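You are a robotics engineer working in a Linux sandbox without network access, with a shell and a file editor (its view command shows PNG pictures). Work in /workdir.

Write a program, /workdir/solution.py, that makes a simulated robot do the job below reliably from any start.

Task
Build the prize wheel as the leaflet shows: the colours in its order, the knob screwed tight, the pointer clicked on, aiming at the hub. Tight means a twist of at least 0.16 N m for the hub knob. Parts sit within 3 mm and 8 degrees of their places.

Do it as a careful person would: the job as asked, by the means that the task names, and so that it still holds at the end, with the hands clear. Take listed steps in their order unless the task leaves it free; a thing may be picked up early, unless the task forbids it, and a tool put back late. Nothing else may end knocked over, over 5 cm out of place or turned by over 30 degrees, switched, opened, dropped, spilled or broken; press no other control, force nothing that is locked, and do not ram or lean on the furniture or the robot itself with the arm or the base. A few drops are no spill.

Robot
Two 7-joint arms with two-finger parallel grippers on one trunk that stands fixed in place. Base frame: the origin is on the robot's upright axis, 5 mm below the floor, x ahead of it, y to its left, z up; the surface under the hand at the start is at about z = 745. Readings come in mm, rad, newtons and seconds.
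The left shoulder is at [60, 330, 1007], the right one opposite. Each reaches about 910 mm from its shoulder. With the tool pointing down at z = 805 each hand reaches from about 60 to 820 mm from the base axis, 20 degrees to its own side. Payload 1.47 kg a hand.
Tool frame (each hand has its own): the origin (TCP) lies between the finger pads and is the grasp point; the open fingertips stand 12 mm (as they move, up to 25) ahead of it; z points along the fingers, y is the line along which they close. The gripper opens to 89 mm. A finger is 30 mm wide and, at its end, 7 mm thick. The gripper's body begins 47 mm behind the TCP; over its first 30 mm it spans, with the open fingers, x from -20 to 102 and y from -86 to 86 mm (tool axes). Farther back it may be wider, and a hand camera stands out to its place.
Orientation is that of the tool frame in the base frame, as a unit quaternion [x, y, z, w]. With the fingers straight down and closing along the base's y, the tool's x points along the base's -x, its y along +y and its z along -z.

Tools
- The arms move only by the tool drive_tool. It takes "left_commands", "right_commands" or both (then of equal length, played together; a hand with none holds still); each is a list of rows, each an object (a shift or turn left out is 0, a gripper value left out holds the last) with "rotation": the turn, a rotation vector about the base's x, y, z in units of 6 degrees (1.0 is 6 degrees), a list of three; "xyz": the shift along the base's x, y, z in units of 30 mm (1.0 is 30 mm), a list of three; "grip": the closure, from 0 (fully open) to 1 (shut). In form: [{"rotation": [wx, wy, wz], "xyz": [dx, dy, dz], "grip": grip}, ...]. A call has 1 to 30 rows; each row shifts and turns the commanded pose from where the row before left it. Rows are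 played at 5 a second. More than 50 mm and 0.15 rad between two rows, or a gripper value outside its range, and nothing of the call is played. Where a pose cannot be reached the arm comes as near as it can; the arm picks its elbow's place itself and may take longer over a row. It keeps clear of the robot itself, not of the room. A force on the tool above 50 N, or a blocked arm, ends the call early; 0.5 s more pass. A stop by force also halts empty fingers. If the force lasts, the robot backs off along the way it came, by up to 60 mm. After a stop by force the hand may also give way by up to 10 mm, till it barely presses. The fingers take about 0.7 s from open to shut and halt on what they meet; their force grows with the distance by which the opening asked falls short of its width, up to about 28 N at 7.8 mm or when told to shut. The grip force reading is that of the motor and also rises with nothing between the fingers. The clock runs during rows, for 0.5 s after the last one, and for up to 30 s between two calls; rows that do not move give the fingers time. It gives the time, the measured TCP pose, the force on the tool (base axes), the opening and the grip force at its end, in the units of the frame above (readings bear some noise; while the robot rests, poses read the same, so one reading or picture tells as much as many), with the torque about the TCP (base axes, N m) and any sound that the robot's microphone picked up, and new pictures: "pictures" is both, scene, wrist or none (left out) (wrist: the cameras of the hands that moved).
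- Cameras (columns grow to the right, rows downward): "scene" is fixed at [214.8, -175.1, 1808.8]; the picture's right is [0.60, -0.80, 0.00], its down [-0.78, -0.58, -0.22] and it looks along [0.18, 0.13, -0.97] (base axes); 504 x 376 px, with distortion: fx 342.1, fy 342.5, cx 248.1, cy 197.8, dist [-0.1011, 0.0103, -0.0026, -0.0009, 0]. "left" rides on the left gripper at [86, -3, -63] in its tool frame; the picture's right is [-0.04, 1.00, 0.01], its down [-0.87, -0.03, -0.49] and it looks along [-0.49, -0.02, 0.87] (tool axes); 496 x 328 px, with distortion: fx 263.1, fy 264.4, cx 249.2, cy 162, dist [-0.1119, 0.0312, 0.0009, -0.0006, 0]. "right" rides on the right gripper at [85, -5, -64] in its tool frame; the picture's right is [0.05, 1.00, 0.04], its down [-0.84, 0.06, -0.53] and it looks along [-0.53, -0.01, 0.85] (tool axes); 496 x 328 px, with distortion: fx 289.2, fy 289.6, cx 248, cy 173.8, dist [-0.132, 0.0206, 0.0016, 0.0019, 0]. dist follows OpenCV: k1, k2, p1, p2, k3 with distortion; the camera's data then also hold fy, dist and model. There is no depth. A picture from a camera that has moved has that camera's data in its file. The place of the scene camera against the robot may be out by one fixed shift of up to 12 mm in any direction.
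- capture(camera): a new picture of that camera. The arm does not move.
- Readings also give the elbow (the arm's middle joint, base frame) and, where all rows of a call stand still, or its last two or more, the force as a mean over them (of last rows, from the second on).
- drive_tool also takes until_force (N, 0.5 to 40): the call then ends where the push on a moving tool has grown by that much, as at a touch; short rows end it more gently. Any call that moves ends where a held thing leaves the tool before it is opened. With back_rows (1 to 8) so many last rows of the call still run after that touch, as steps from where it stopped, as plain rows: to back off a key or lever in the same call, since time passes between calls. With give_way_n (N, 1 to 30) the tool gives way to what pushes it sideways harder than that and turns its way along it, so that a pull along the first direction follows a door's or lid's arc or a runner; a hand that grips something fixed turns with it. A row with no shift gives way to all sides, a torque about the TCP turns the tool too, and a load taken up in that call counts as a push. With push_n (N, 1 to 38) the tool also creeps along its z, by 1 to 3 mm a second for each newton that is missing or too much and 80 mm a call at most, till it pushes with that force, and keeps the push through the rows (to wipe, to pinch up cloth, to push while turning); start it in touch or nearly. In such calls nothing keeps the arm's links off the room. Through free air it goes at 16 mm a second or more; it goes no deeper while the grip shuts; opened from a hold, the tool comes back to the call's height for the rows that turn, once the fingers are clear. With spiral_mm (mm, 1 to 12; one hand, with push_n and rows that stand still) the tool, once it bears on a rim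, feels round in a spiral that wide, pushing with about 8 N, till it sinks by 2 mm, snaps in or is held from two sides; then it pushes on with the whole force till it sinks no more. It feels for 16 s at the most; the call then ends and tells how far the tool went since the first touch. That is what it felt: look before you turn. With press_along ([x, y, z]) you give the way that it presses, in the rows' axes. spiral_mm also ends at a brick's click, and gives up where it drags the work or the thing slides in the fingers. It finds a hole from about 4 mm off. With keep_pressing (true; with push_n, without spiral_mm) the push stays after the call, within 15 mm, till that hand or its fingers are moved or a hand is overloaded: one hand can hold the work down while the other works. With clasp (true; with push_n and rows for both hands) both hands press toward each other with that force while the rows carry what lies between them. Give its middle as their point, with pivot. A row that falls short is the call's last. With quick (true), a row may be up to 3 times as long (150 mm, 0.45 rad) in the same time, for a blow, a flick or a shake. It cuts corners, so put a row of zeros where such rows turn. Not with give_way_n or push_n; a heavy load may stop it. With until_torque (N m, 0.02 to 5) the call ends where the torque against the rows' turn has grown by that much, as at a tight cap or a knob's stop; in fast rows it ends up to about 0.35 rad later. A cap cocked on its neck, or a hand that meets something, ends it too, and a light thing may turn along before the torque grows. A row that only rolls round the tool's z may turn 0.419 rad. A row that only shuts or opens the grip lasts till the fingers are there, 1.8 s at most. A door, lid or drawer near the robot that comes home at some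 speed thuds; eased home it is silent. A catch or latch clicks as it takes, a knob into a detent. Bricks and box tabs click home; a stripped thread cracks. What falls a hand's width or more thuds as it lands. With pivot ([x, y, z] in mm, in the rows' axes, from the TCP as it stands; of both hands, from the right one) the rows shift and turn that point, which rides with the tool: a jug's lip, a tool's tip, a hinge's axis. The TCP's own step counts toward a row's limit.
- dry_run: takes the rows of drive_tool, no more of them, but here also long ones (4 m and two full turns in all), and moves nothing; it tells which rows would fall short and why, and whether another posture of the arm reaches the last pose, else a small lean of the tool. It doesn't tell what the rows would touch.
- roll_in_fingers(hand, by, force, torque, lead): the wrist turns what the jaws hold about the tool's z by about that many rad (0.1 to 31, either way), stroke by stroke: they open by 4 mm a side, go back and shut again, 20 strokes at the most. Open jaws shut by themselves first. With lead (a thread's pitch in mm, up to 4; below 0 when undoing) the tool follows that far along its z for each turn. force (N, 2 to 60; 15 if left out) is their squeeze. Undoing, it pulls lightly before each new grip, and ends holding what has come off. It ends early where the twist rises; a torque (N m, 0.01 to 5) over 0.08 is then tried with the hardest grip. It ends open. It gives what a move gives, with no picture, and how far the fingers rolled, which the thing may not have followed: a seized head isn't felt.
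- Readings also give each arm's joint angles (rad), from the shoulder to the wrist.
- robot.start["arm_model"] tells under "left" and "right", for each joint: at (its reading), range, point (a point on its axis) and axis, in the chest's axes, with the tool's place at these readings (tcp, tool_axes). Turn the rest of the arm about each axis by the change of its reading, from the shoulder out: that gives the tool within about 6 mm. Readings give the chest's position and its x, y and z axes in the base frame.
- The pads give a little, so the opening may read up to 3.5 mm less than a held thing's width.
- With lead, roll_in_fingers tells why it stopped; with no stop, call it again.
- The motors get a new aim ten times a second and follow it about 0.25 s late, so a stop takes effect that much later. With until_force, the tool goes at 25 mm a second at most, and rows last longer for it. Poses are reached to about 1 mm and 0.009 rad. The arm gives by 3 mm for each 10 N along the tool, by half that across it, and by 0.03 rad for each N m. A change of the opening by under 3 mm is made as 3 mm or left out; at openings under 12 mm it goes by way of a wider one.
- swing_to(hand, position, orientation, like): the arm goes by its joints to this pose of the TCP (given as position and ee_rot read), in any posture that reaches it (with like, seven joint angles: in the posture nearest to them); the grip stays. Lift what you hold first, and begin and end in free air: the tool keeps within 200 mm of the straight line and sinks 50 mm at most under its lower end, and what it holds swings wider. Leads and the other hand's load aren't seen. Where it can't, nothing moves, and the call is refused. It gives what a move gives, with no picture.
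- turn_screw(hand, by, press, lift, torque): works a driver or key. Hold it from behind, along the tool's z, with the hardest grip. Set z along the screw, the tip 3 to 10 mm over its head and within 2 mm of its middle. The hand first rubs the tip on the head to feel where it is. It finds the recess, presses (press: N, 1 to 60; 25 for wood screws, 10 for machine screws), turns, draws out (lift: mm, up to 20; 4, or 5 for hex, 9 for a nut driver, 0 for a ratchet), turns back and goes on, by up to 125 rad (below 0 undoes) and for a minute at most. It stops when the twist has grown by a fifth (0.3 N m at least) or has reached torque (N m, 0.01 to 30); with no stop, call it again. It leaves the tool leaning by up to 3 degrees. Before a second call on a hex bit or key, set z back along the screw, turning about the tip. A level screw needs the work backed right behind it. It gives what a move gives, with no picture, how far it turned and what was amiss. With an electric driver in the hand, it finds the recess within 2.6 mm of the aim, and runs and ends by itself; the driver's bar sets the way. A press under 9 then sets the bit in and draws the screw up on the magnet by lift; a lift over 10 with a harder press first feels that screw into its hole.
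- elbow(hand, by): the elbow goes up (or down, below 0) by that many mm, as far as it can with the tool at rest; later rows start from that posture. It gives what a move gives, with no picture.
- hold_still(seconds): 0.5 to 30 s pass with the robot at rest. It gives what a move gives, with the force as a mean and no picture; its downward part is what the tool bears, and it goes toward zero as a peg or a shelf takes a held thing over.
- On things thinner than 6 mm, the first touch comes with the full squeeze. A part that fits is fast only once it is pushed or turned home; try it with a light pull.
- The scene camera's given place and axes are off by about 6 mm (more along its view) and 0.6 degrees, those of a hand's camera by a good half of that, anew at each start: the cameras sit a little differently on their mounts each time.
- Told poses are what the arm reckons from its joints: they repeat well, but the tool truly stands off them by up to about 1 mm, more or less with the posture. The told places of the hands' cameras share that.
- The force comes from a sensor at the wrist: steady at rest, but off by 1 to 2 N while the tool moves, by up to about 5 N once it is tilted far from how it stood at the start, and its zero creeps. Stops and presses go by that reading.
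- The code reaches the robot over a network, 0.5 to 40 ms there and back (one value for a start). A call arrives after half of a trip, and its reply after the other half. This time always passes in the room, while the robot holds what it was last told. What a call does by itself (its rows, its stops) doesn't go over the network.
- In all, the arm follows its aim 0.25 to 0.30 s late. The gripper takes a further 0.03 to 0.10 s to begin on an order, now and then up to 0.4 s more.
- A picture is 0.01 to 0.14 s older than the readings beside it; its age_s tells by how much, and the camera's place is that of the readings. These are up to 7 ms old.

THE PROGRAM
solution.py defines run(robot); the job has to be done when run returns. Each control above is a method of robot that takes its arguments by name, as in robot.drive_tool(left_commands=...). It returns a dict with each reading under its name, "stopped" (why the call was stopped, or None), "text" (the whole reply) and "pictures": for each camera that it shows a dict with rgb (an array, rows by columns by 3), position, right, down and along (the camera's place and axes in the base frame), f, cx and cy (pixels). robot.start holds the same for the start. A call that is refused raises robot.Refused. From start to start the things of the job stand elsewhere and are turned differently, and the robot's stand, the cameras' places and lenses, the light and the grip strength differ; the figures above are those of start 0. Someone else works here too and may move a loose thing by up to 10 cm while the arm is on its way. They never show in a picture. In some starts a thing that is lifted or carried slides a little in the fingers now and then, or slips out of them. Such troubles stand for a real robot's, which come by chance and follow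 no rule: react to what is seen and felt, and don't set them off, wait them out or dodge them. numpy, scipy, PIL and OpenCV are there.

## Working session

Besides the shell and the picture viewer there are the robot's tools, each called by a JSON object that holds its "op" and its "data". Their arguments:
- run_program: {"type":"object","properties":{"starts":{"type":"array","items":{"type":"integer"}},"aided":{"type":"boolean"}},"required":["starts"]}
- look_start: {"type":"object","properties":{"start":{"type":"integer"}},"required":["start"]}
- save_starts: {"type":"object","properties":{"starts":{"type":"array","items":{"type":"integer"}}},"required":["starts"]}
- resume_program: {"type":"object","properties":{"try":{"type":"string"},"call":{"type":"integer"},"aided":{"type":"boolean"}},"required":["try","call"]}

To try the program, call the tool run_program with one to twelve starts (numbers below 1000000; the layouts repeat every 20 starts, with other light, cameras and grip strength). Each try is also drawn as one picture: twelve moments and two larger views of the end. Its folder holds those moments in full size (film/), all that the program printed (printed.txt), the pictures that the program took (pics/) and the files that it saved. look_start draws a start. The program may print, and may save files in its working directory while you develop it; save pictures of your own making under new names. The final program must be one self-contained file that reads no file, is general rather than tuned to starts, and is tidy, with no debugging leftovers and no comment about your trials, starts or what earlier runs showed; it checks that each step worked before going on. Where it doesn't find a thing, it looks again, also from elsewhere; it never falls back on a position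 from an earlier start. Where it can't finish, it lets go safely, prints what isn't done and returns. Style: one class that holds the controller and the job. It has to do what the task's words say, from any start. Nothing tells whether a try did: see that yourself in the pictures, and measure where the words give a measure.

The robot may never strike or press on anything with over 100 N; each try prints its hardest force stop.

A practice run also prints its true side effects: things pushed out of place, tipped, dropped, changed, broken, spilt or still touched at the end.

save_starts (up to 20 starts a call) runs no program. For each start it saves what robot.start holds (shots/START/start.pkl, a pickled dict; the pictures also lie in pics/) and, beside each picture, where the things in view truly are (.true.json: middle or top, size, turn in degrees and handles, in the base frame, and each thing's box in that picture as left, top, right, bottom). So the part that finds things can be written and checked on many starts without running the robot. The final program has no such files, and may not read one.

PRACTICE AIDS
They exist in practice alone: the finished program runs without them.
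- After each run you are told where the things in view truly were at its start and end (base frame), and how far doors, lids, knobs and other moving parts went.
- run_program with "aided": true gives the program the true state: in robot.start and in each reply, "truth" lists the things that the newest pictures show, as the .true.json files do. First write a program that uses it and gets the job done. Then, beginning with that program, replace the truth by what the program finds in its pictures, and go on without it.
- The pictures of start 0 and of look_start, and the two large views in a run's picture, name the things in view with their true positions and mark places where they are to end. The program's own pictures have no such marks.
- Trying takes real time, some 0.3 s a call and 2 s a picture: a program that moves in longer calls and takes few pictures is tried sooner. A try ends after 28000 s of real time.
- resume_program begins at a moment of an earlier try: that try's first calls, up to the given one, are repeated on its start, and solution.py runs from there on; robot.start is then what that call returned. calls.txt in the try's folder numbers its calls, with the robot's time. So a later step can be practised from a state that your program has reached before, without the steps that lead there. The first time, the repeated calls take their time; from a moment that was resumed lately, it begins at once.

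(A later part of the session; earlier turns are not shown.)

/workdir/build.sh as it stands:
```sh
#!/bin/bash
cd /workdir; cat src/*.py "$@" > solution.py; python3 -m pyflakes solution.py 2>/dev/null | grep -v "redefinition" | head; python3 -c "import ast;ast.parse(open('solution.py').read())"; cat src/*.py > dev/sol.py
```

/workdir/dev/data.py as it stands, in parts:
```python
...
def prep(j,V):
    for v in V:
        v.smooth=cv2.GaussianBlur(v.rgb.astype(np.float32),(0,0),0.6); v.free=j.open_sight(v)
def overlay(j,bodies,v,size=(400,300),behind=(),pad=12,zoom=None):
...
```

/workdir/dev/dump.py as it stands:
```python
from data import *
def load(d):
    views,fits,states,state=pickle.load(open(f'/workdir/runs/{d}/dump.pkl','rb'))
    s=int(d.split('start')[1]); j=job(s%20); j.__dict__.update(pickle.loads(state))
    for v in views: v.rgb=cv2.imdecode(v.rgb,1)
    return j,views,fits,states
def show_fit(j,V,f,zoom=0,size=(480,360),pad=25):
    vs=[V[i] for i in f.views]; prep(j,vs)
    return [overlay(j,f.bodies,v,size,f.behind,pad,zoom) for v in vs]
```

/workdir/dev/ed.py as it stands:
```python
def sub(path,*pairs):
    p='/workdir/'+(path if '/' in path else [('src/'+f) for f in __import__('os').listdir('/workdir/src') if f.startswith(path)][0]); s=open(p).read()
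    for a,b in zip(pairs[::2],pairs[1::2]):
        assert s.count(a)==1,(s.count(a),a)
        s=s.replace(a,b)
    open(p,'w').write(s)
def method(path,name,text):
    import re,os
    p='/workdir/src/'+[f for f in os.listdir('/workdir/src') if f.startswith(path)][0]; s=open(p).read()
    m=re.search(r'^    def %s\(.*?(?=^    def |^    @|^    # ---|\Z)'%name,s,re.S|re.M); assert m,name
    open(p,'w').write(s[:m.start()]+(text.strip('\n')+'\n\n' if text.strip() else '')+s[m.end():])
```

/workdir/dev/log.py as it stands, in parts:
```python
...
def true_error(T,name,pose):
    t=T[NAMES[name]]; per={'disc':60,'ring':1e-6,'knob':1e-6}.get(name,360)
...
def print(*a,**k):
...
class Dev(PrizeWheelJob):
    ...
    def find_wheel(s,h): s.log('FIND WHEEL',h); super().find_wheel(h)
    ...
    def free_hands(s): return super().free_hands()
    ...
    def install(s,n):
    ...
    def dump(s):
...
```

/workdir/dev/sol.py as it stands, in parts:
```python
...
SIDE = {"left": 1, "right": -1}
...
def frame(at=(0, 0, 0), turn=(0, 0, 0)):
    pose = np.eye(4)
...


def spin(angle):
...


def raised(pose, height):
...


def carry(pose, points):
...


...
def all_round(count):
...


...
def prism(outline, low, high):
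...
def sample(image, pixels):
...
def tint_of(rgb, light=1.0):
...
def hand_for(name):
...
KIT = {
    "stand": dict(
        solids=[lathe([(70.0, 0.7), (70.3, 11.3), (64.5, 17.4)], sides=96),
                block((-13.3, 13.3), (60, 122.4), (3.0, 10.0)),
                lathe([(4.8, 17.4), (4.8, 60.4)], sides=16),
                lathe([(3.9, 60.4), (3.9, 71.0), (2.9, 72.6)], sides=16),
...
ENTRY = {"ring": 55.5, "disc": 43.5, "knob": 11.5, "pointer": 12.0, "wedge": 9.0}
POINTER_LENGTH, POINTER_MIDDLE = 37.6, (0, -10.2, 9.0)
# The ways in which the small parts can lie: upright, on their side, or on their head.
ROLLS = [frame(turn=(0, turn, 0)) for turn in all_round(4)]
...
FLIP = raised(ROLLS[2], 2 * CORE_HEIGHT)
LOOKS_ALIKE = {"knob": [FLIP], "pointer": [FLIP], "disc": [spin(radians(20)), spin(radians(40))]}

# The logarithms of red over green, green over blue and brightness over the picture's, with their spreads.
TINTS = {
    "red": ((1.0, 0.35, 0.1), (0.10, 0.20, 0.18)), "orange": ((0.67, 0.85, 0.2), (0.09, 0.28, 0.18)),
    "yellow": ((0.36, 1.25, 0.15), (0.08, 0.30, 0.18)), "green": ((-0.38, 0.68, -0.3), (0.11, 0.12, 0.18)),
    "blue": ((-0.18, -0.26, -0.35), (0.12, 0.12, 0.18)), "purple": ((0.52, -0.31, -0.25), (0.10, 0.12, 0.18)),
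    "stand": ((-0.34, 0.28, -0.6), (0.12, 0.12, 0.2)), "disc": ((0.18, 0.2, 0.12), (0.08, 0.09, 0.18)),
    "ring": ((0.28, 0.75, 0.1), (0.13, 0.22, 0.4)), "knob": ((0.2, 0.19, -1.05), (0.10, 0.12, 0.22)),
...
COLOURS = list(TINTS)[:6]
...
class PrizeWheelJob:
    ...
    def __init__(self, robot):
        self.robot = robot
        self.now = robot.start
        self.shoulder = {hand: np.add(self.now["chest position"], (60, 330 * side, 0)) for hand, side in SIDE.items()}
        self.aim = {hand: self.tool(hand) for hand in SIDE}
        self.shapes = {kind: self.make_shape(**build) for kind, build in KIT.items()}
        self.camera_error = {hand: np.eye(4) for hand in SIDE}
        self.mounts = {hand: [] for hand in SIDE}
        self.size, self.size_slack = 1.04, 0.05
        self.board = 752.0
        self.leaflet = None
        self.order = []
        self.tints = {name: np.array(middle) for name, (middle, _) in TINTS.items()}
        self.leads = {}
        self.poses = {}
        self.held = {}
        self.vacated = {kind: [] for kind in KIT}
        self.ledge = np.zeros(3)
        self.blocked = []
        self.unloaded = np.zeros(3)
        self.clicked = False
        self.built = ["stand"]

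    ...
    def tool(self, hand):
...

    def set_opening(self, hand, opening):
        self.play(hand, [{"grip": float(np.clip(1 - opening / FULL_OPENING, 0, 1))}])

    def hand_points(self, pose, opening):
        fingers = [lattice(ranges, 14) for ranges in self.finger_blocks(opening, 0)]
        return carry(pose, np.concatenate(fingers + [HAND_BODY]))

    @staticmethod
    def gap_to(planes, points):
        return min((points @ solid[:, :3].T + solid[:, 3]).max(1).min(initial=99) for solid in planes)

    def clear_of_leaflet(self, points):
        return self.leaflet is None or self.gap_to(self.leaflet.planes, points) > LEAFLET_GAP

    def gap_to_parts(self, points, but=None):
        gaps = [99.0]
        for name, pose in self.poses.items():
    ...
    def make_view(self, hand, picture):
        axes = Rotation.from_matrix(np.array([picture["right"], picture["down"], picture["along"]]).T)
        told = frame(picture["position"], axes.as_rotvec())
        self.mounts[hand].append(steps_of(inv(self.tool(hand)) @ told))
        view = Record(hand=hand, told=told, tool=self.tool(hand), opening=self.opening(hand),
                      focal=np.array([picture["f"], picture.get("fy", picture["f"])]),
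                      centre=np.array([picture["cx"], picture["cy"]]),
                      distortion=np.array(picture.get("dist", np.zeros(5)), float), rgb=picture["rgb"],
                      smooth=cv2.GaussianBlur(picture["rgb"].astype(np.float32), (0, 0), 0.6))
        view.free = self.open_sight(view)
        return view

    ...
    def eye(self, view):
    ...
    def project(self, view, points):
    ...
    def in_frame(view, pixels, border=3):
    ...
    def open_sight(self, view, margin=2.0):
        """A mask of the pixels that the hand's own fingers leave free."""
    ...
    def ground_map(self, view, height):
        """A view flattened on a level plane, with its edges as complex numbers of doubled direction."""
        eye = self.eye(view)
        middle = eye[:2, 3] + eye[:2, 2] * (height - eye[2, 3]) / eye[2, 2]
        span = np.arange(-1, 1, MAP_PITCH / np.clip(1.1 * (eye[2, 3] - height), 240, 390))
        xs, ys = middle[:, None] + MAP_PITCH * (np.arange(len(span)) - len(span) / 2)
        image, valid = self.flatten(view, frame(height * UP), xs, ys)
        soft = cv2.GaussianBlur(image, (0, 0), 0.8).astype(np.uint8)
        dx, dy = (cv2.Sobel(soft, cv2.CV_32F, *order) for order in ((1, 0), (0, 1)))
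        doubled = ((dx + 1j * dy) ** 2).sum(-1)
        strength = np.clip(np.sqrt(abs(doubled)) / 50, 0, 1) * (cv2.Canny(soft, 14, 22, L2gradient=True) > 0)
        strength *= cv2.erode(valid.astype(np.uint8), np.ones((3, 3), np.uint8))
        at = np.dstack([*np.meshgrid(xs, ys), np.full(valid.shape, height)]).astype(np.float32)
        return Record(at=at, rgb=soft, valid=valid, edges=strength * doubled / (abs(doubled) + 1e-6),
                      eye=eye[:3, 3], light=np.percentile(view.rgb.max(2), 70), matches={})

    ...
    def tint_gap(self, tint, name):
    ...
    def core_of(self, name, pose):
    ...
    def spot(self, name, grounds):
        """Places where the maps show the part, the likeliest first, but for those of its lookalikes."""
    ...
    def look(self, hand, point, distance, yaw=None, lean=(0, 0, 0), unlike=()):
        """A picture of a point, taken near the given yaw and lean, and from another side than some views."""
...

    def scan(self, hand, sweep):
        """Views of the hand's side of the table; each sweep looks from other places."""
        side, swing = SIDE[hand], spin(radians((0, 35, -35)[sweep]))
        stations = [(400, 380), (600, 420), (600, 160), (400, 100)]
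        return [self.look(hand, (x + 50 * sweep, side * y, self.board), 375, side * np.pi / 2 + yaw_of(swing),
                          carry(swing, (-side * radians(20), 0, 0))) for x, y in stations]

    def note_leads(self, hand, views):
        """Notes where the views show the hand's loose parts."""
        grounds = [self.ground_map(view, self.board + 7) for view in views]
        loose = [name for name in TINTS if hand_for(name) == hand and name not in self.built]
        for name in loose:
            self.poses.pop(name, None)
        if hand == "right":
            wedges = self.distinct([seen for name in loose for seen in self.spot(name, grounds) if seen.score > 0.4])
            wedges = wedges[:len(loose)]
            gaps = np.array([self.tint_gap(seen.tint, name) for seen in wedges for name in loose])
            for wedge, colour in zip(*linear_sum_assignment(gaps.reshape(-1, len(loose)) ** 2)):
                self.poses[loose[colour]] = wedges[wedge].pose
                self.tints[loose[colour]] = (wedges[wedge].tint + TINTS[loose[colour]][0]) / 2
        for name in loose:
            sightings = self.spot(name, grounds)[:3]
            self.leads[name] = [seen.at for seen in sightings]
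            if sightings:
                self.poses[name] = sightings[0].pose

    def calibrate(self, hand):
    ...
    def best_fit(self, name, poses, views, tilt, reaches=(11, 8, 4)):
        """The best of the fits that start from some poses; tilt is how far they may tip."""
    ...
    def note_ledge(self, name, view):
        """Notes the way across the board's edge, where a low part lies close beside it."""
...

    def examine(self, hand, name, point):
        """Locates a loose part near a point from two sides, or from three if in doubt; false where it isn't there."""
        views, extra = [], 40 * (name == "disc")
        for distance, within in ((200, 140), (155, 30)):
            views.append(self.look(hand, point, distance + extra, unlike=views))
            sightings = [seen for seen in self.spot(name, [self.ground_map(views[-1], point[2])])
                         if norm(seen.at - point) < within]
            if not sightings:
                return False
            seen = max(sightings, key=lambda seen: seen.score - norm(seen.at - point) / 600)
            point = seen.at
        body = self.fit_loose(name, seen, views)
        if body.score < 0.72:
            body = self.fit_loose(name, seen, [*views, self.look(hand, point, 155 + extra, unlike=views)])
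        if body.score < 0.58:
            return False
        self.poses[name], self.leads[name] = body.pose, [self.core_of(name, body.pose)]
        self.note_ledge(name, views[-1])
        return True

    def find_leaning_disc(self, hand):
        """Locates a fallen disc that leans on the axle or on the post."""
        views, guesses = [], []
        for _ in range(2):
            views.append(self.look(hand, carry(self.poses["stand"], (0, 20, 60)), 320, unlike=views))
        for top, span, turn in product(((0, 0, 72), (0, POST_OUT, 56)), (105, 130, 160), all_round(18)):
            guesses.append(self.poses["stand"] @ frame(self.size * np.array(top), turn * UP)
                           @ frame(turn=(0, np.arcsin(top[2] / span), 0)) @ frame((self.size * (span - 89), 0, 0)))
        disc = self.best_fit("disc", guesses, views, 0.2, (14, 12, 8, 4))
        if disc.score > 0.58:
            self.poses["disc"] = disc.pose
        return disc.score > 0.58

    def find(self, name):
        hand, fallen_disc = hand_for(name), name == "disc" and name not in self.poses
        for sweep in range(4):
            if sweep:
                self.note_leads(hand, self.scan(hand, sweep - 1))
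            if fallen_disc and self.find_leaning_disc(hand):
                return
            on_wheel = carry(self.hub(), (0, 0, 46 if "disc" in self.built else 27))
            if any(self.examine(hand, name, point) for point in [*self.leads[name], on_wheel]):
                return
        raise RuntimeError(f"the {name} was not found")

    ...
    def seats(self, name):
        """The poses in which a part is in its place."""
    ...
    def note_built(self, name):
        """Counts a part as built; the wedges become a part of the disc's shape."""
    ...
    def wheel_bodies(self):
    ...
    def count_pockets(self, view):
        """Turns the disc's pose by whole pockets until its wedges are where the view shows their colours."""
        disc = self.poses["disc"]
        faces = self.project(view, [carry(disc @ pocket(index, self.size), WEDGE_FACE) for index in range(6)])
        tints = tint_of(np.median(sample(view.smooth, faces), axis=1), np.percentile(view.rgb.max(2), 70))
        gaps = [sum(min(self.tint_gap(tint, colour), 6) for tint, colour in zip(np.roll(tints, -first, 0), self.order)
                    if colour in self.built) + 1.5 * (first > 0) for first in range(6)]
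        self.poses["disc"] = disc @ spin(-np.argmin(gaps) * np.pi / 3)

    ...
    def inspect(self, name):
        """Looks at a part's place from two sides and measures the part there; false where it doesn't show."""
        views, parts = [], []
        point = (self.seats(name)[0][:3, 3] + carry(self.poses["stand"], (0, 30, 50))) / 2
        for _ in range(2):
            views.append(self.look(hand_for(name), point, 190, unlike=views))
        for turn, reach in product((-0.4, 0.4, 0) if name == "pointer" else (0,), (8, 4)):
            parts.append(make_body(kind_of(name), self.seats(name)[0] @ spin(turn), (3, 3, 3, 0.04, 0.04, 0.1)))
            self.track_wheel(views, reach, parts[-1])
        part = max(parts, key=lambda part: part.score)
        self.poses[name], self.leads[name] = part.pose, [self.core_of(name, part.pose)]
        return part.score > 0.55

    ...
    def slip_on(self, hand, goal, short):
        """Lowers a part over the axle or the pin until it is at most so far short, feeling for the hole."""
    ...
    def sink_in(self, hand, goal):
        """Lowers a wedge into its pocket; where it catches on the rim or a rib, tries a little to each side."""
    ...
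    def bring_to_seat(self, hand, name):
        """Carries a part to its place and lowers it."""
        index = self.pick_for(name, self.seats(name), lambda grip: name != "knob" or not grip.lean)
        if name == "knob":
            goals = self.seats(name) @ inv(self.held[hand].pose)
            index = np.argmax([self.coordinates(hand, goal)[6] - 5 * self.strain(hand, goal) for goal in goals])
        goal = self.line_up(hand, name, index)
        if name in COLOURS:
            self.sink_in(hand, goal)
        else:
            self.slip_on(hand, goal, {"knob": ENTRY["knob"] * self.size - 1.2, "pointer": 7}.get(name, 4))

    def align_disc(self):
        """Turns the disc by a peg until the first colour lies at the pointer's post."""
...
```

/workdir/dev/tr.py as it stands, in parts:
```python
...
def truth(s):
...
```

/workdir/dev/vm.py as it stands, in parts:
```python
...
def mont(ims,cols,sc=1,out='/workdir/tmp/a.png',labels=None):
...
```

View /workdir/tmp/a.png

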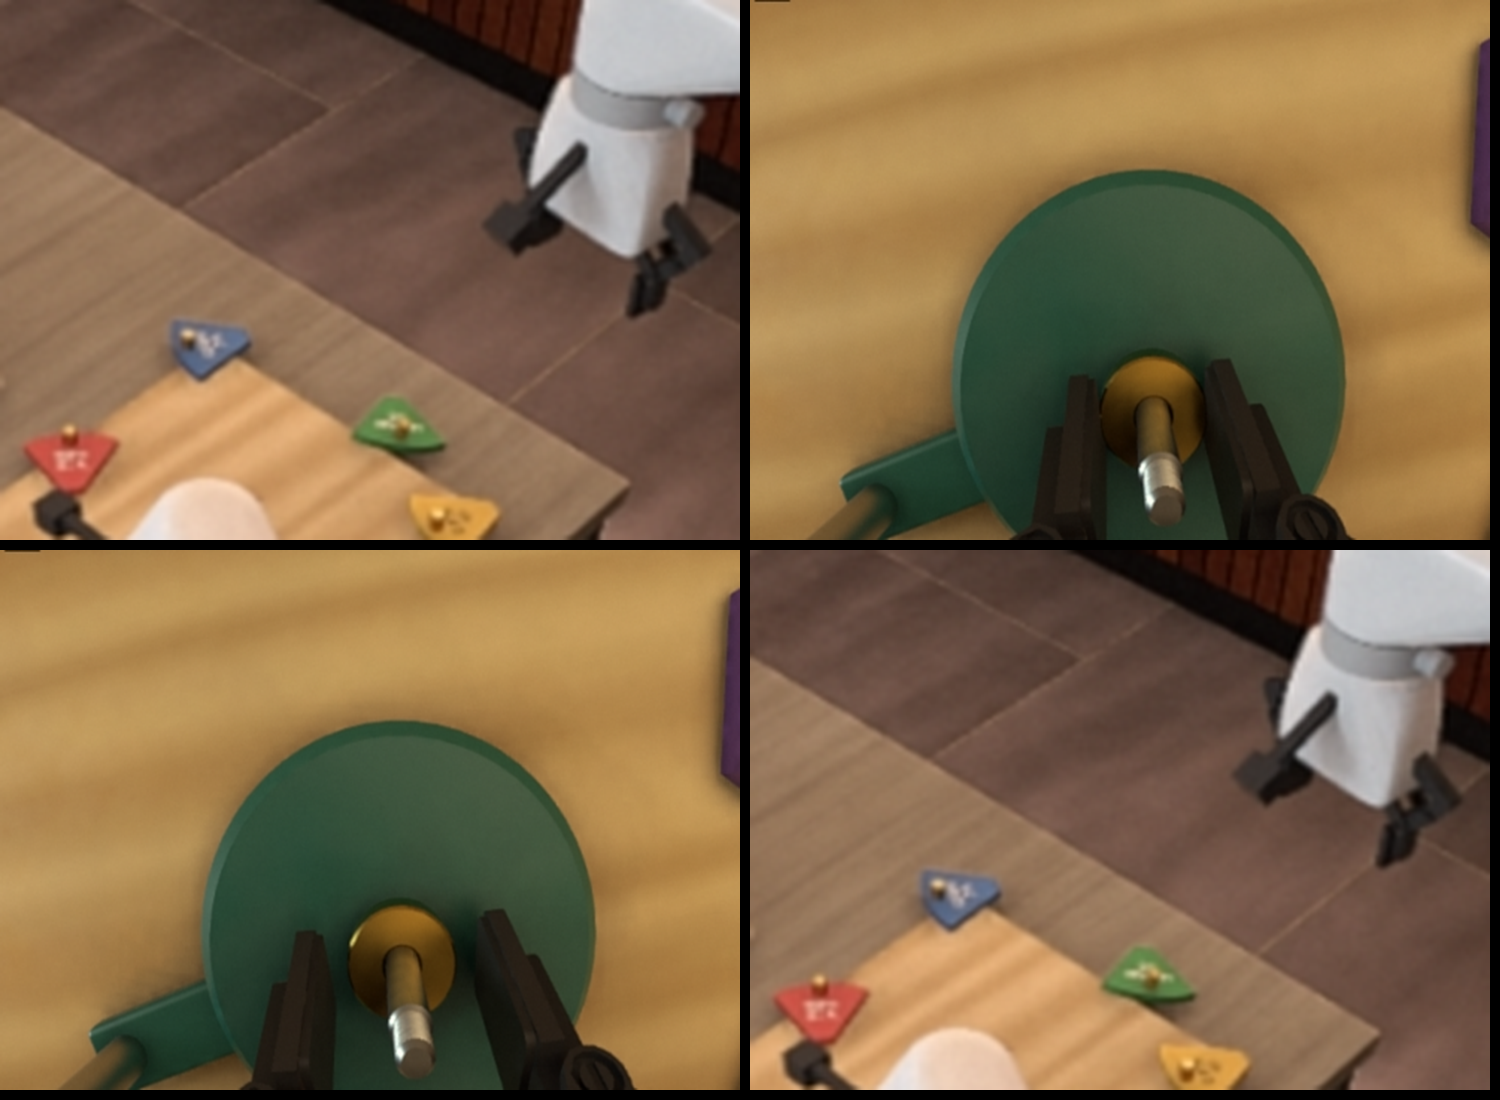

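```bash
cd /workdir && ./py - <<'EOF'
from ed import *
sub('60','''            self.sink_in(hand, goal)
        else:
''','''            self.sink_in(hand, goal)
        elif name == "ring":
            self.slip_on(hand, raised(goal, RING_SLIDE), 1)
        else:
''')
sub('00','''POINTER_LENGTH, POINTER_MIDDLE''','''# The ring is let go just over the stand's base, and slides down the rest.
RING_SLIDE = 5.5
POINTER_LENGTH, POINTER_MIDDLE''')
EOF
./build.sh dev/log.py; cat dev/data.py | head -60; ./py - <<'EOF'
from dump import *
ims=[]
for s,n,v0 in ((81,'blue',95),(82,'red',65),(82,'blue',202),(83,'red',106),(86,'blue',45)):
    j,V,F,S=load('027_start%d'%s)
    j.__dict__.update(pickle.loads(S[n])); j.poses.pop(n,None)
    c=np.array(V[v0].truth[n+' prize wedge']['centre'])
    k=0
    for v in V[v0:v0+12]:
        prep(j,[v]); px=j.project(v,c[None])[0]
        if not j.in_frame(v,px[None])[0]: continue
        g=j.ground_map(v,j.board+7); ss=j.spot(n,[g])[:2]
        print(s,n,v.id,'dist %.0f'%norm(c-v.told[:3,3]),[('%.2f'%x.score,(x.at-c).round()) for x in ss])
        if k<4:
            k+=1; x,y=px.astype(int); im=cv2.copyMakeBorder(v.rgb,90,90,90,90,0)[y:y+180,x:x+180]; ims.append(cv2.resize(im,(270,270)))
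mont(ims,4)
EOF
grep -h "loose" runs/027_start81/log.txt | tail -3;grep -h "loose red" runs/027_start83/log.txt | tail -4; grep -h "loose blue" runs/027_start82/log.txt | head -5
```

```text
import sys,glob,pickle,os
sys.path.insert(0,'/workdir/dev')
from sol import *
from vm import mont
np.set_printoptions(precision=2,suppress=True,linewidth=170)
cv2.setNumThreads(1)
exec(open('/workdir/dev/truepose.py').read())
def runs(sel=None):
    for d in sorted(glob.glob('/workdir/runs/01[01]_*')+['/workdir/runs/009_start22'],key=lambda d:int(d.split('start')[1])):
        s=int(d.split('start')[1])
        if sel is None or s in sel: yield s,pickle.load(open(d+'/views.pkl','rb'))
def job(s):
    r=Record(start=pickle.load(open(f'/workdir/shots/{s%60}/start.pkl','rb')))
    j=PrizeWheelJob(r)
    for h in SIDE: j.make_view(h,r.start['pictures'][h])
    return j
def prep(j,V):
    for v in V:
        v.smooth=cv2.GaussianBlur(v.rgb.astype(np.float32),(0,0),0.6); v.free=j.open_sight(v)
def overlay(j,bodies,v,size=(400,300),behind=(),pad=12,zoom=None):
    uv=np.concatenate([j.project(v,carry(place_of(b,v),j.size*j.shapes[b.kind].at[j.visible_edges(b,v,[*bodies,*behind])])) for b in bodies])
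    u0=uv if zoom is None else j.project(v,carry(place_of(bodies[zoom],v),j.size*j.shapes[bodies[zoom].kind].corners))
    if len(u0)<3: u0=np.array([[0,0],[496,328.]])
    lo=u0.min(0)-pad; hi=u0.max(0)+pad; z=min(size/(hi-lo))
    im=cv2.warpAffine(v.rgb,np.array([[z,0,-z*lo[0]],[0,z,-z*lo[1]]]),size,flags=cv2.INTER_CUBIC)
    im=(255*(im/255)**.75).astype(np.uint8)
    for p in (uv-lo)*z: cv2.circle(im,tuple(np.round(p).astype(int)),1,(0,255,255),-1)
    return im[::-1,::-1]
def set_leaflet(j,T):
    F=true_leaflet(T); j.leaflet=Record(pose=F,planes=[ConvexHull(carry(F,EASEL)).equations])
81 blue 95 dist 362 []
81 blue 96 dist 189 []
81 blue 97 dist 211 []
81 blue 98 dist 257 []
81 blue 101 dist 386 []
81 blue 102 dist 365 []
81 blue 103 dist 293 [('0.47', array([  2., -31., -18.]))]
81 blue 104 dist 178 []
81 blue 105 dist 394 []
82 red 65 dist 438 [('0.57', array([ -6., -23., -18.]))]
82 red 66 dist 216 [('0.54', array([ -4., -24., -18.]))]
82 red 67 dist 134 [('0.44', array([-11.,  -3., -18.]))]
82 red 68 dist 142 [('0.50', array([-12.,  -5., -18.])), ('0.36', array([-33.,  22., -18.]))]
82 red 73 dist 350 [('0.77', array([-10.,  -3., -18.]))]
82 red 74 dist 410 [('0.51', array([  0.,  -9., -18.]))]
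82 red 75 dist 184 [('0.46', array([-16., -13., -18.]))]
82 red 76 dist 131 [('0.41', array([-19., -20., -18.]))]
82 blue 202 dist 377 []
82 blue 203 dist 188 []
82 blue 205 dist 267 []
82 blue 206 dist 272 [('0.26', array([-16., -76., -31.]))]
82 blue 207 dist 261 []
82 blue 210 dist 362 []
82 blue 211 dist 347 [('0.29', array([ 21.,  -8., -31.]))]
82 blue 212 dist 253 []
82 blue 213 dist 165 []
83 red 106 dist 303 []
83 red 107 dist 197 [('0.31', array([ 42., -38., -55.]))]
83 red 108 dist 104 [('0.32', array([ 11.,  35., -55.]))]
83 red 109 dist 184 [('0.33', array([ 25.,  42., -55.])), ('0.32', array([ -7.,  63., -55.]))]
83 red 110 dist 182 []
83 red 114 dist 338 []
83 red 115 dist 213 [('0.50', array([ -4., -32., -55.])), ('0.27', array([-40., -15., -55.]))]
83 red 116 dist 145 []
86 blue 45 dist 411 []
86 blue 46 dist 249 []
86 blue 47 dist 166 [('0.45', array([-2., -3., -6.]))]
86 blue 48 dist 144 [('0.27', array([-60., -29.,  -6.]))]
86 blue 49 dist 307 [('0.25', array([-21.,  19.,  -6.]))]
86 blue 50 dist 381 [('0.47', array([ 8., -0., -6.]))]
86 blue 52 dist 390 [('0.31', array([-2., -1., -6.]))]
86 blue 53 dist 395 [('0.42', array([  7., -12.,  -6.]))]
86 blue 54 dist 193 [('0.29', array([ -4., -28.,  -6.])), ('0.25', array([-25.,   8.,  -6.]))]
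86 blue 55 dist 143 []
86 blue 56 dist 293 [('0.41', array([ 3., 20., -6.])), ('0.37', array([-17., -59.,  -6.]))]
[352 665] loose green f51 0.82 tilt 9 [-0.6 -0.5 -0.8  0.1 -0.4]
[373 704] loose green f54 0.85 tilt 0 [-0.1 -1.5 -0.6 -0.4  0. ]
[402 744] loose blue f59 0.84 tilt 0 [ 0.3 -0.  -0.6 -0.4  0. ]
[474 908] loose red f65 0.83 tilt 0 [ 0.5  0.2  0.2 -0.6  0. ]
[641 1263] loose blue f83 0.84 tilt 0 [ 0.5 -0.2  0.6  0.1  0. ]
[677 1317] loose blue f86 0.57 tilt 0 [  13.   156.6   16.6 -123.6  -64. ]
[680 1323] loose blue f87 0.50 tilt 0 [   9.6  157.3   14.9 -123.6  -64. ]
[700 1356] loose blue f88 0.29 tilt 19 [  2.1  59.9  20.5 -10.1 -44.4]
[703 1364] loose blue f89 0.35 tilt 2 [  8.4  58.4  21.   -8.6 -60.5]
```

View /workdir/tmp/a.png

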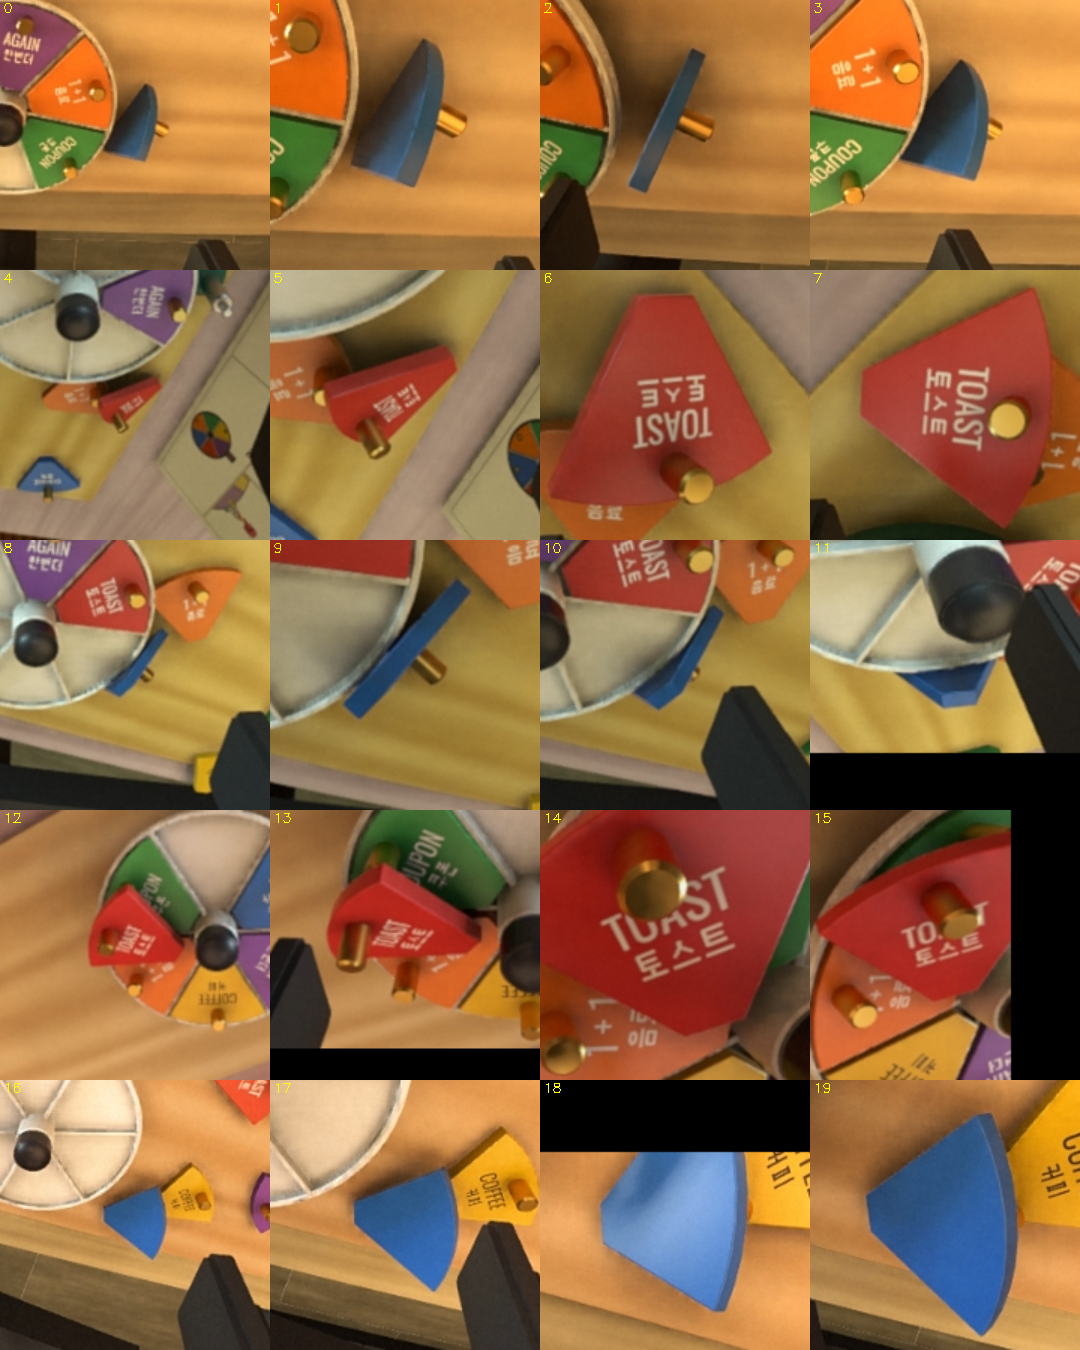

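```bash
cd /workdir && cat > tmp/fw.py <<'EOF'
from dump import *
import time
def tumbled(self,name,point,views):
    masks=[np.exp(-(self.tint_gap(tint_of(view.smooth,np.percentile(view.rgb.max(2),70)),name)/GAP)**2).astype(np.float32) for view in views]
    core=self.core_of(name,np.eye(4))
    outline=self.size*prism(WEDGE_OUTLINE,0.5,9.1)[::3]-core
    probes=np.concatenate([outline*(s,s,1) for s in (0.4,0.85,1.25)])
    weights=np.repeat((1,1,-1),len(outline))
    random=np.random.default_rng(0)
    at=point+random.uniform(-1,1,(30000,3))*(130,130,45); turns=Rotation.from_quat(random.normal(size=(30000,4)))
    for spread,keep in ((1,600),(0.6,300),(0.3,200),(0.15,100),(0,30)):
        points=at[:,None]+probes@turns.as_matrix().transpose(0,2,1)
        score=sum(sample(mask,self.project(view,points))@weights for mask,view in zip(masks,views))
        best=np.argsort(-score)[:keep].repeat(30 if spread else 1)
        at=at[best]+random.normal(0,8*spread,(len(best),3)); turns=Rotation.from_rotvec(random.normal(0,0.5*spread,(len(best),3)))*turns[best]
    return [frame(*pose)@frame(-core) for pose in zip(at,turns.as_rotvec())]
GAP=float(sys.argv[1])
ims=[]
cases=[(81,'blue',95),(82,'red',65),(82,'blue',202),(83,'red',106),(86,'blue',45)]
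for s,n,v0 in cases:
    j,V,F,S=load('027_start%d'%s)
    j.__dict__.update(pickle.loads(S[n])); j.poses.pop(n,None); j.note_built(j.built.pop())
    T=V[v0].truth; c=np.array(T[n+' prize wedge']['centre'])
    good=[]
    for v in V[v0:v0+100]:
        prep(j,[v]); px=j.project(v,c[None])[0]
        if j.in_frame(v,px[None],50)[0] and 230<norm(c-v.told[:3,3])<400 and v.free[int(px[1]),int(px[0])]: good.append(v)
    for k in range(0,min(len(good)-2,9),3):
        vs=good[k:k+3]; t=time.time()
        g=tumbled(j,n,np.r_[c[:2]+(30,-25),j.board+35],vs); t1=time.time()
        b=j.best_fit(n,g,vs,0.2,(14,12,8,4))
        print(s,n,[v.id for v in vs],'first',true_error(T,n,g[0]),'fit %.2f'%b.score,true_error(T,n,b.pose),'%.1f %.1f'%(t1-t,time.time()-t1))
EOF
./py tmp/fw.py 4
```

```text
81 blue [95, 98, 101] first [ 21.8   -4.21  20.33  35.7  -11.91] fit 0.34 [   9.62    0.46    3.8  -118.36   18.48] 0.4 3.1
81 blue [102, 103, 107] first [ -4.65   3.38   9.47 -20.65  -4.38] fit 0.36 [ 0.04 -3.74  0.21  0.22 -3.5 ] 0.3 3.0
81 blue [108, 111, 115] first [ -8.61   3.36  11.84 -19.08  -4.38] fit 0.35 [-5.51 -9.19 -9.19  2.67  1.66] 0.4 3.1
82 red [73, 81, 89] first [  7.46  -9.62 -27.14  51.85  91.73] fit 0.00 [  4.12 -15.86 -41.54  78.29  90.37] 0.3 2.7
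82 red [90, 106, 114] first [   7.83   -7.09   -4.66 -137.04   19.82] fit 0.62 [  -5.88  -10.44    1.11 -113.87   -2.04] 0.3 2.8
82 red [123, 124, 138] first [  -4.22   -6.7     2.63 -113.63   -1.07] fit 0.56 [  -5.62  -10.8    -1.02 -113.33   -2.2 ] 0.3 3.1
82 blue [202, 205, 206] first [22.76  9.65  7.52 45.65 69.03] fit 0.33 [   5.14   -7.58   -7.72 -137.9    -1.32] 0.3 2.6
82 blue [210, 211, 212] first [ -4.96  -1.12  -6.04 138.26   2.38] fit 0.40 [ -6.16  -2.02  -8.13 144.71  -0.04] 0.3 2.7
82 blue [217, 220, 222] first [ -4.24  22.12  -2.7  126.11  23.06] fit 0.23 [  8.51  40.53  -8.8  -64.9   22.63] 0.3 2.1
83 red [106, 126, 129] first [-12.09   1.94 -18.17 179.7  128.14] fit 0.84 [-0.11  1.29  0.31 -0.68 -0.18] 0.3 2.9
83 red [147, 149, 166] first [ 7.13 -5.08  0.77 -5.38 25.81] fit 0.83 [ 0.37  1.4   0.48 -0.66  0.7 ] 0.3 3.2
83 red [168, 186, 189] first [  -7.19   -6.44  -20.89 -168.1   119.63] fit 0.64 [ -5.02   3.86 -15.3  179.41 140.4 ] 0.3 2.6
86 blue [46, 49, 52] first [ 9.64  8.19  4.04 11.35 24.94] fit 0.55 [   1.27    7.59   13.95  177.38 -114.7 ] 0.3 2.7
86 blue [53, 56, 59] first [   3.23    7.67   19.29 -176.01 -121.13] fit 0.71 [   0.5     8.3    14.56  179.51 -113.75] 0.3 3.3
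86 blue [61, 62, 66] first [ 2.51  3.48  2.08  3.43 14.31] fit 0.60 [ 0.07 -1.27  0.12 -0.35  0.08] 0.4 2.5
```

```bash
cd /workdir && cat >> tmp/fw.py <<'EOF'
        if k==3:
            for v in vs:
                ims.append(overlay(j,[b],v,(250,220),list(j.wheel_bodies().values()),25,0))
            for v in vs:
                m=np.exp(-(j.tint_gap(tint_of(v.smooth,np.percentile(v.rgb.max(2),70)),n)/GAP)**2); w=Record(**v.__dict__); w.rgb=(np.dstack([m]*3)*255).astype(np.uint8)
                ims.append(overlay(j,[b],w,(250,220),list(j.wheel_bodies().values()),25,0))
mont(ims,6)
EOF
./py tmp/fw.py 4 >/dev/null
```

```text
(no output)
```

View /workdir/tmp/a.png

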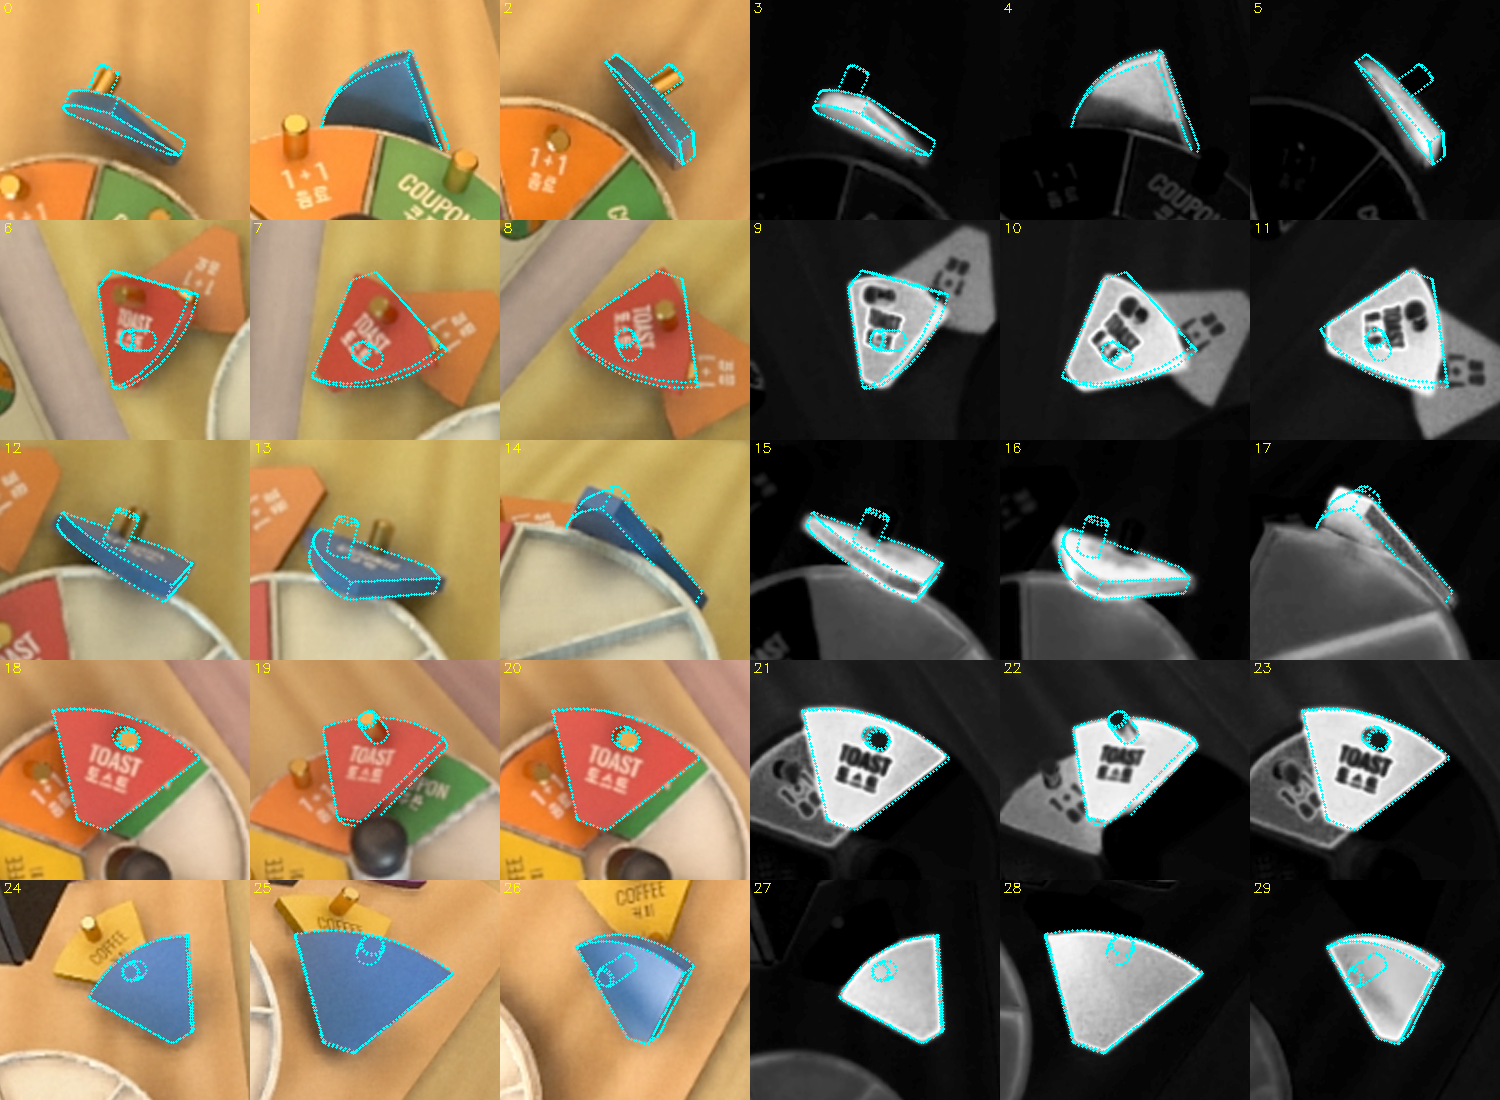

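```bash
cd /workdir && ls dev tmp | head -80 | tr '\n' ' '; grep -l "states" dev/*.py tmp/*.py; ./py - <<'EOF'
from ed import *
sub('00','''LOOKS_ALIKE = {"knob": [FLIP], "pointer": [FLIP], "disc": [spin(radians(20)), spin(radians(40))]}
''','''LOOKS_ALIKE = {"knob": [FLIP], "pointer": [FLIP], "disc": [spin(radians(20)), spin(radians(40))]}
# A wedge's plate is nearly a regular triangle, which covers the same place in six ways.
PLATE_MIDDLE = frame((0, -17.5, 4.8))
PLATE_TWINS = [spin(turn) @ roll @ inv(PLATE_MIDDLE) for turn in all_round(3) for roll in ROLLS[::2]]
''')
sub('40','''    @staticmethod
    def distinct(''','''    def match_colour(self, name, point, views):
        """Poses near a point, in any attitude, in which a wedge's plate covers its colour in all the views."""
        masks, random = [], np.random.default_rng(0)
        for view in views:
            gaps = [self.tint_gap(tint_of(view.smooth, view.light), colour) for colour in (name, *COLOURS)]
            masks.append(np.float32(np.exp(-(gaps[0] / 4) ** 2) * (np.argmin(gaps, axis=0) == 0)))
        outline = self.size * carry(inv(PLATE_MIDDLE), KIT["wedge"]["solids"][0][::3])
        probes = np.concatenate([outline * (scale, scale, 1) for scale in (0.4, 0.85, 1.25)])
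        weights = np.repeat((0.5, 0.5, -0.7), len(outline)) / len(outline) / len(views)
        at = point + random.uniform(-1, 1, (30000, 3)) * (130, 130, 45)
        turns = Rotation.from_quat(random.normal(size=(len(at), 4)))
        for spread, kept in ((1, 600), (0.6, 300), (0.3, 200), (0.15, 100), (0, 4)):
            points = at[:, None] + probes @ turns.inv().as_matrix()
            scores = sum(sample(mask, self.project(view, points)) @ weights for mask, view in zip(masks, views))
            best = np.argsort(-scores)[:kept].repeat(30 if spread else 1)
            at = at[best] + random.normal(0, 8 * spread, (len(best), 3))
            turns = Rotation.from_rotvec(random.normal(0, spread / 2, (len(best), 3))) * turns[best]
        return list(map(frame, at, turns.as_rotvec())) if scores.max() > 0.25 else []

    @staticmethod
    def distinct(''','''light=np.percentile(view.rgb.max(2), 70), matches={})''','''light=view.light, matches={})''')
sub('60','''axis=1), np.percentile(view.rgb.max(2), 70))''','''axis=1), view.light)''')
sub('20','''        view.free = self.open_sight(view)
''','''        view.free, view.light = self.open_sight(view), np.percentile(view.rgb.max(2), 70)
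''')
sub('50','''            self.leads[name] = [seen.at for seen in sightings]
            if sightings:
                self.poses[name] = sightings[0].pose
''','''            if sightings:
                self.poses[name], self.leads[name] = sightings[0].pose, [seen.at for seen in sightings]
''','''    def scan(self, hand, sweep):''','''    def look_round(self, hand, point, distance, count=2):
        views = []
        for _ in range(count):
            views.append(self.look(hand, point, distance, unlike=views))
        return views

    def scan(self, hand, sweep):''',
'''        if body.score < 0.58:
            return False
        self.poses[name], self.leads[name] = body.pose, [self.core_of(name, body.pose)]
        self.note_ledge(name, views[-1])
        return True
''','''        return self.accept(name, body, views[-1])
''','''    def examine(self''','''    def accept(self, name, body, view):
        """Takes a fit for the part's pose, if it is good enough."""
        if body.score < 0.58:
            return False
        self.poses[name], self.leads[name] = body.pose, [self.core_of(name, body.pose)]
        self.note_ledge(name, view)
        return True

    def examine(self''',
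'''        views, guesses = [], []
        for _ in range(2):
            views.append(self.look(hand, carry(self.poses["stand"], (0, 20, 60)), 320, unlike=views))
''','''        views, guesses = self.look_round(hand, carry(self.poses["stand"], (0, 20, 60)), 320, 3), []
''','''        disc = self.best_fit("disc", guesses, views, 0.2, (14, 12, 8, 4))
        if disc.score > 0.58:
            self.poses["disc"] = disc.pose
        return disc.score > 0.58
''','''        return self.accept("disc", self.best_fit("disc", guesses, views, 0.2, (14, 12, 8, 4)), views[-1])

    def find_tumbled_wedge(self, hand, name, point):
        """Locates a wedge that stands on edge or lies across something."""
        point = np.r_[point[:2], self.board + 35]
        for distance in (320, 190):
            views = self.look_round(hand, point, distance, 3)
            plates = self.match_colour(name, point, views)
            if not plates:
                return False
            point = plates[0][:3, 3]
        guesses = [plate @ twin for plate in plates for twin in PLATE_TWINS]
        return self.accept(name, self.best_fit(name, guesses, views, 0.2, (16, 11, 8, 4)), views[-1])
''','''            if any(self.examine(hand, name, point) for point in [*self.leads[name], on_wheel]):
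                return
''','''            points = [*self.leads[name], on_wheel]
            if any(self.examine(hand, name, point) for point in points):
                return
            if name in COLOURS and self.find_tumbled_wedge(hand, name, points[0]):
                return
''')
sub('00','''        self.leads = {}
''','''        self.leads = {name: [] for name in TINTS}
''')
sub('60','''        views, parts = [], []
        point = (self.seats(name)[0][:3, 3] + carry(self.poses["stand"], (0, 30, 50))) / 2
        for _ in range(2):
            views.append(self.look(hand_for(name), point, 190, unlike=views))
''','''        point = (self.seats(name)[0][:3, 3] + carry(self.poses["stand"], (0, 30, 50))) / 2
        views, parts = self.look_round(hand_for(name), point, 190), []
''')
EOF
sed -i 's/v.free=j.open_sight(v)/v.free=j.open_sight(v); v.light=np.percentile(v.rgb.max(2),70)/' dev/data.py
cat > dev/res.py <<'EOF'

def run(robot):
    """resumes run 027 right after a deliberate wedge drop"""
    import glob
    j=Dev(robot); t=robot.start['t']
    d,n=min([(abs(t-a),(d,n)) for a,d,n in ((761,81,'blue'),(539,82,'red'),(1283,82,'blue'),(927,83,'red'),(432,86,'blue'))])[1]
    T=j.T; j.__dict__.update(pickle.loads(pickle.load(open(f'/workdir/runs/027_start{d}/dump.pkl','rb'))[2][n])); j.T.update(T)
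    j.note_built(j.built.pop()); j.cur=n; j.poses.pop(n); j.held['right']=Record(name=n,width=12,pose=np.eye(4))
    j.aim={h:j.tool(h) for h in SIDE}
    try:
        j.free_hands(); j.find_wheel('right'); j.install(n)
    except RuntimeError as e: print(e)
    finally: j.dump()
EOF
./build.sh dev/log.py dev/res.py
```

```text
dev: aid.py base.py collect.py data.py drop.py dropw.py dump.py e1.py e2.py e3.py e4.py e5.py e6.py e7.py e8.py ed.py geo.py geo2.py log.py mont.py ptr.py resume.py shapes0.py sm.sh sol.py tr.py truepose.py v0.py vm.py  tmp: a.png a0.png a1.png a1.py a2.py cal.pkl cal.py col.pkl col.py comp.py fix.pkl fw.py held.py knob.py leaf.py lf.py loose.py loose0.pkl loose1.pkl loose2.pkl m_left0.png m_left1.png m_right0.png m_right1.png m_scene0.png m_scene1.png mont.py o0.txt o1.txt o2.txt par.json redo.py resid.py slides.py spot.py src_v17 src_v22 src_v25 src_v26 t.py t2.py dev/dump.py
dev/log.py
```

{"op": "resume_program", "data": {"try": "027_start82", "call": 243, "aided": true}}

```text
start 82: the program ran to its end; ended at 682 s after 82 calls; force stops 0; side effects: none; picture: runs/030_start82/film.png
truly, at the start (base frame, mm): wheel stand middle [524.0, -6.0, 797.0], turned -84.0 degrees; bearing ring middle [756.0, 190.0, 754.0], turned -177.0 degrees; wheel disc middle [495.0, 277.0, 774.0], turned 135.0 degrees; purple prize wedge middle [326.0, -160.0, 772.0], turned -62.0 degrees; red prize wedge middle [650.0, -392.0, 762.0], turned 81.0 degrees; blue prize wedge middle [506.0, -314.0, 772.0], turned -170.0 degrees; orange prize wedge middle [519.0, -156.0, 772.0], turned -61.0 degrees; green prize wedge middle [400.0, -339.0, 772.0], turned 113.0 degrees; yellow prize wedge middle [297.0, -302.0, 772.0], turned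 -94.0 degrees; hub knob middle [633.0, 260.0, 769.0], turned 100.0 degrees; wheel pointer middle [709.0, 205.0, 754.0], turned 23.0 degrees; wheel parts board middle [489.0, -19.0, 752.0], turned -99.0 degrees; wheel leaflet middle [765.0, -93.0, 876.0], turned -97.0 degrees
truly, at the end (base frame, mm): wheel stand middle [524.0, -6.0, 797.0], turned -84.0 degrees; bearing ring middle [495.0, -8.0, 783.0], turned -173.0 degrees; wheel disc middle [495.0, -9.0, 807.0], turned 94.0 degrees; purple prize wedge middle [552.0, -4.0, 809.0], turned -86.0 degrees; red prize wedge middle [527.0, -55.0, 809.0], turned -146.0 degrees; blue prize wedge middle [506.0, -314.0, 772.0], turned -170.0 degrees; orange prize wedge middle [519.0, -156.0, 772.0], turned -61.0 degrees; green prize wedge middle [400.0, -339.0, 772.0], turned 113.0 degrees; hub knob middle [495.0, -9.0, 837.0], turned -32.0 degrees; wheel pointer middle [709.0, 205.0, 754.0], turned 23.0 degrees; wheel parts board middle [489.0, -19.0, 752.0], turned -99.0 degrees; wheel leaflet middle [765.0, -93.0, 876.0], turned -97.0 degrees
```

{"op": "resume_program", "data": {"try": "027_start81", "call": 411, "aided": true}}

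```text
start 81: the program ran to its end; ended at 836 s after 45 calls; force stops 0; side effects: none; picture: runs/031_start81/film.png
truly, at the start (base frame, mm): wheel stand middle [487.0, -13.0, 790.0], turned 20.0 degrees; bearing ring middle [553.0, 372.0, 748.0], turned 15.0 degrees; wheel disc middle [382.0, 268.0, 768.0], turned -59.0 degrees; yellow prize wedge middle [401.0, -316.0, 766.0], turned -70.0 degrees; red prize wedge middle [614.0, -163.0, 766.0], turned 126.0 degrees; purple prize wedge middle [423.0, -192.0, 766.0], turned 85.0 degrees; orange prize wedge middle [705.0, -333.0, 760.0], turned 132.0 degrees; green prize wedge middle [562.0, -377.0, 763.0], turned -109.0 degrees; blue prize wedge middle [500.0, -182.0, 766.0], turned -158.0 degrees; hub knob middle [543.0, 291.0, 763.0], turned -2.0 degrees; wheel pointer middle [654.0, 154.0, 754.0], turned -86.0 degrees; wheel parts board middle [517.0, -17.0, 747.0], turned -88.0 degrees; wheel leaflet middle [845.0, -4.0, 875.0], turned -82.0 degrees
truly, at the end (base frame, mm): wheel stand middle [487.0, -13.0, 790.0], turned 20.0 degrees; bearing ring middle [496.0, -39.0, 776.0], turned 18.0 degrees; wheel disc middle [496.0, -39.0, 799.0], turned -40.0 degrees; yellow prize wedge middle [478.0, 11.0, 801.0], turned 20.0 degrees; red prize wedge middle [531.0, 2.0, 801.0], turned -40.0 degrees; purple prize wedge middle [549.0, -49.0, 801.0], turned -100.0 degrees; orange prize wedge middle [514.0, -90.0, 801.0], turned -161.0 degrees; green prize wedge middle [461.0, -80.0, 801.0], turned 140.0 degrees; blue prize wedge middle [442.0, -30.0, 801.0], turned 80.0 degrees; hub knob middle [496.0, -39.0, 828.0], turned -89.0 degrees; wheel pointer middle [654.0, 154.0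, 754.0], turned -86.0 degrees; wheel parts board middle [517.0, -17.0, 747.0], turned -88.0 degrees; wheel leaflet middle [845.0, -4.0, 875.0], turned -82.0 degrees
```

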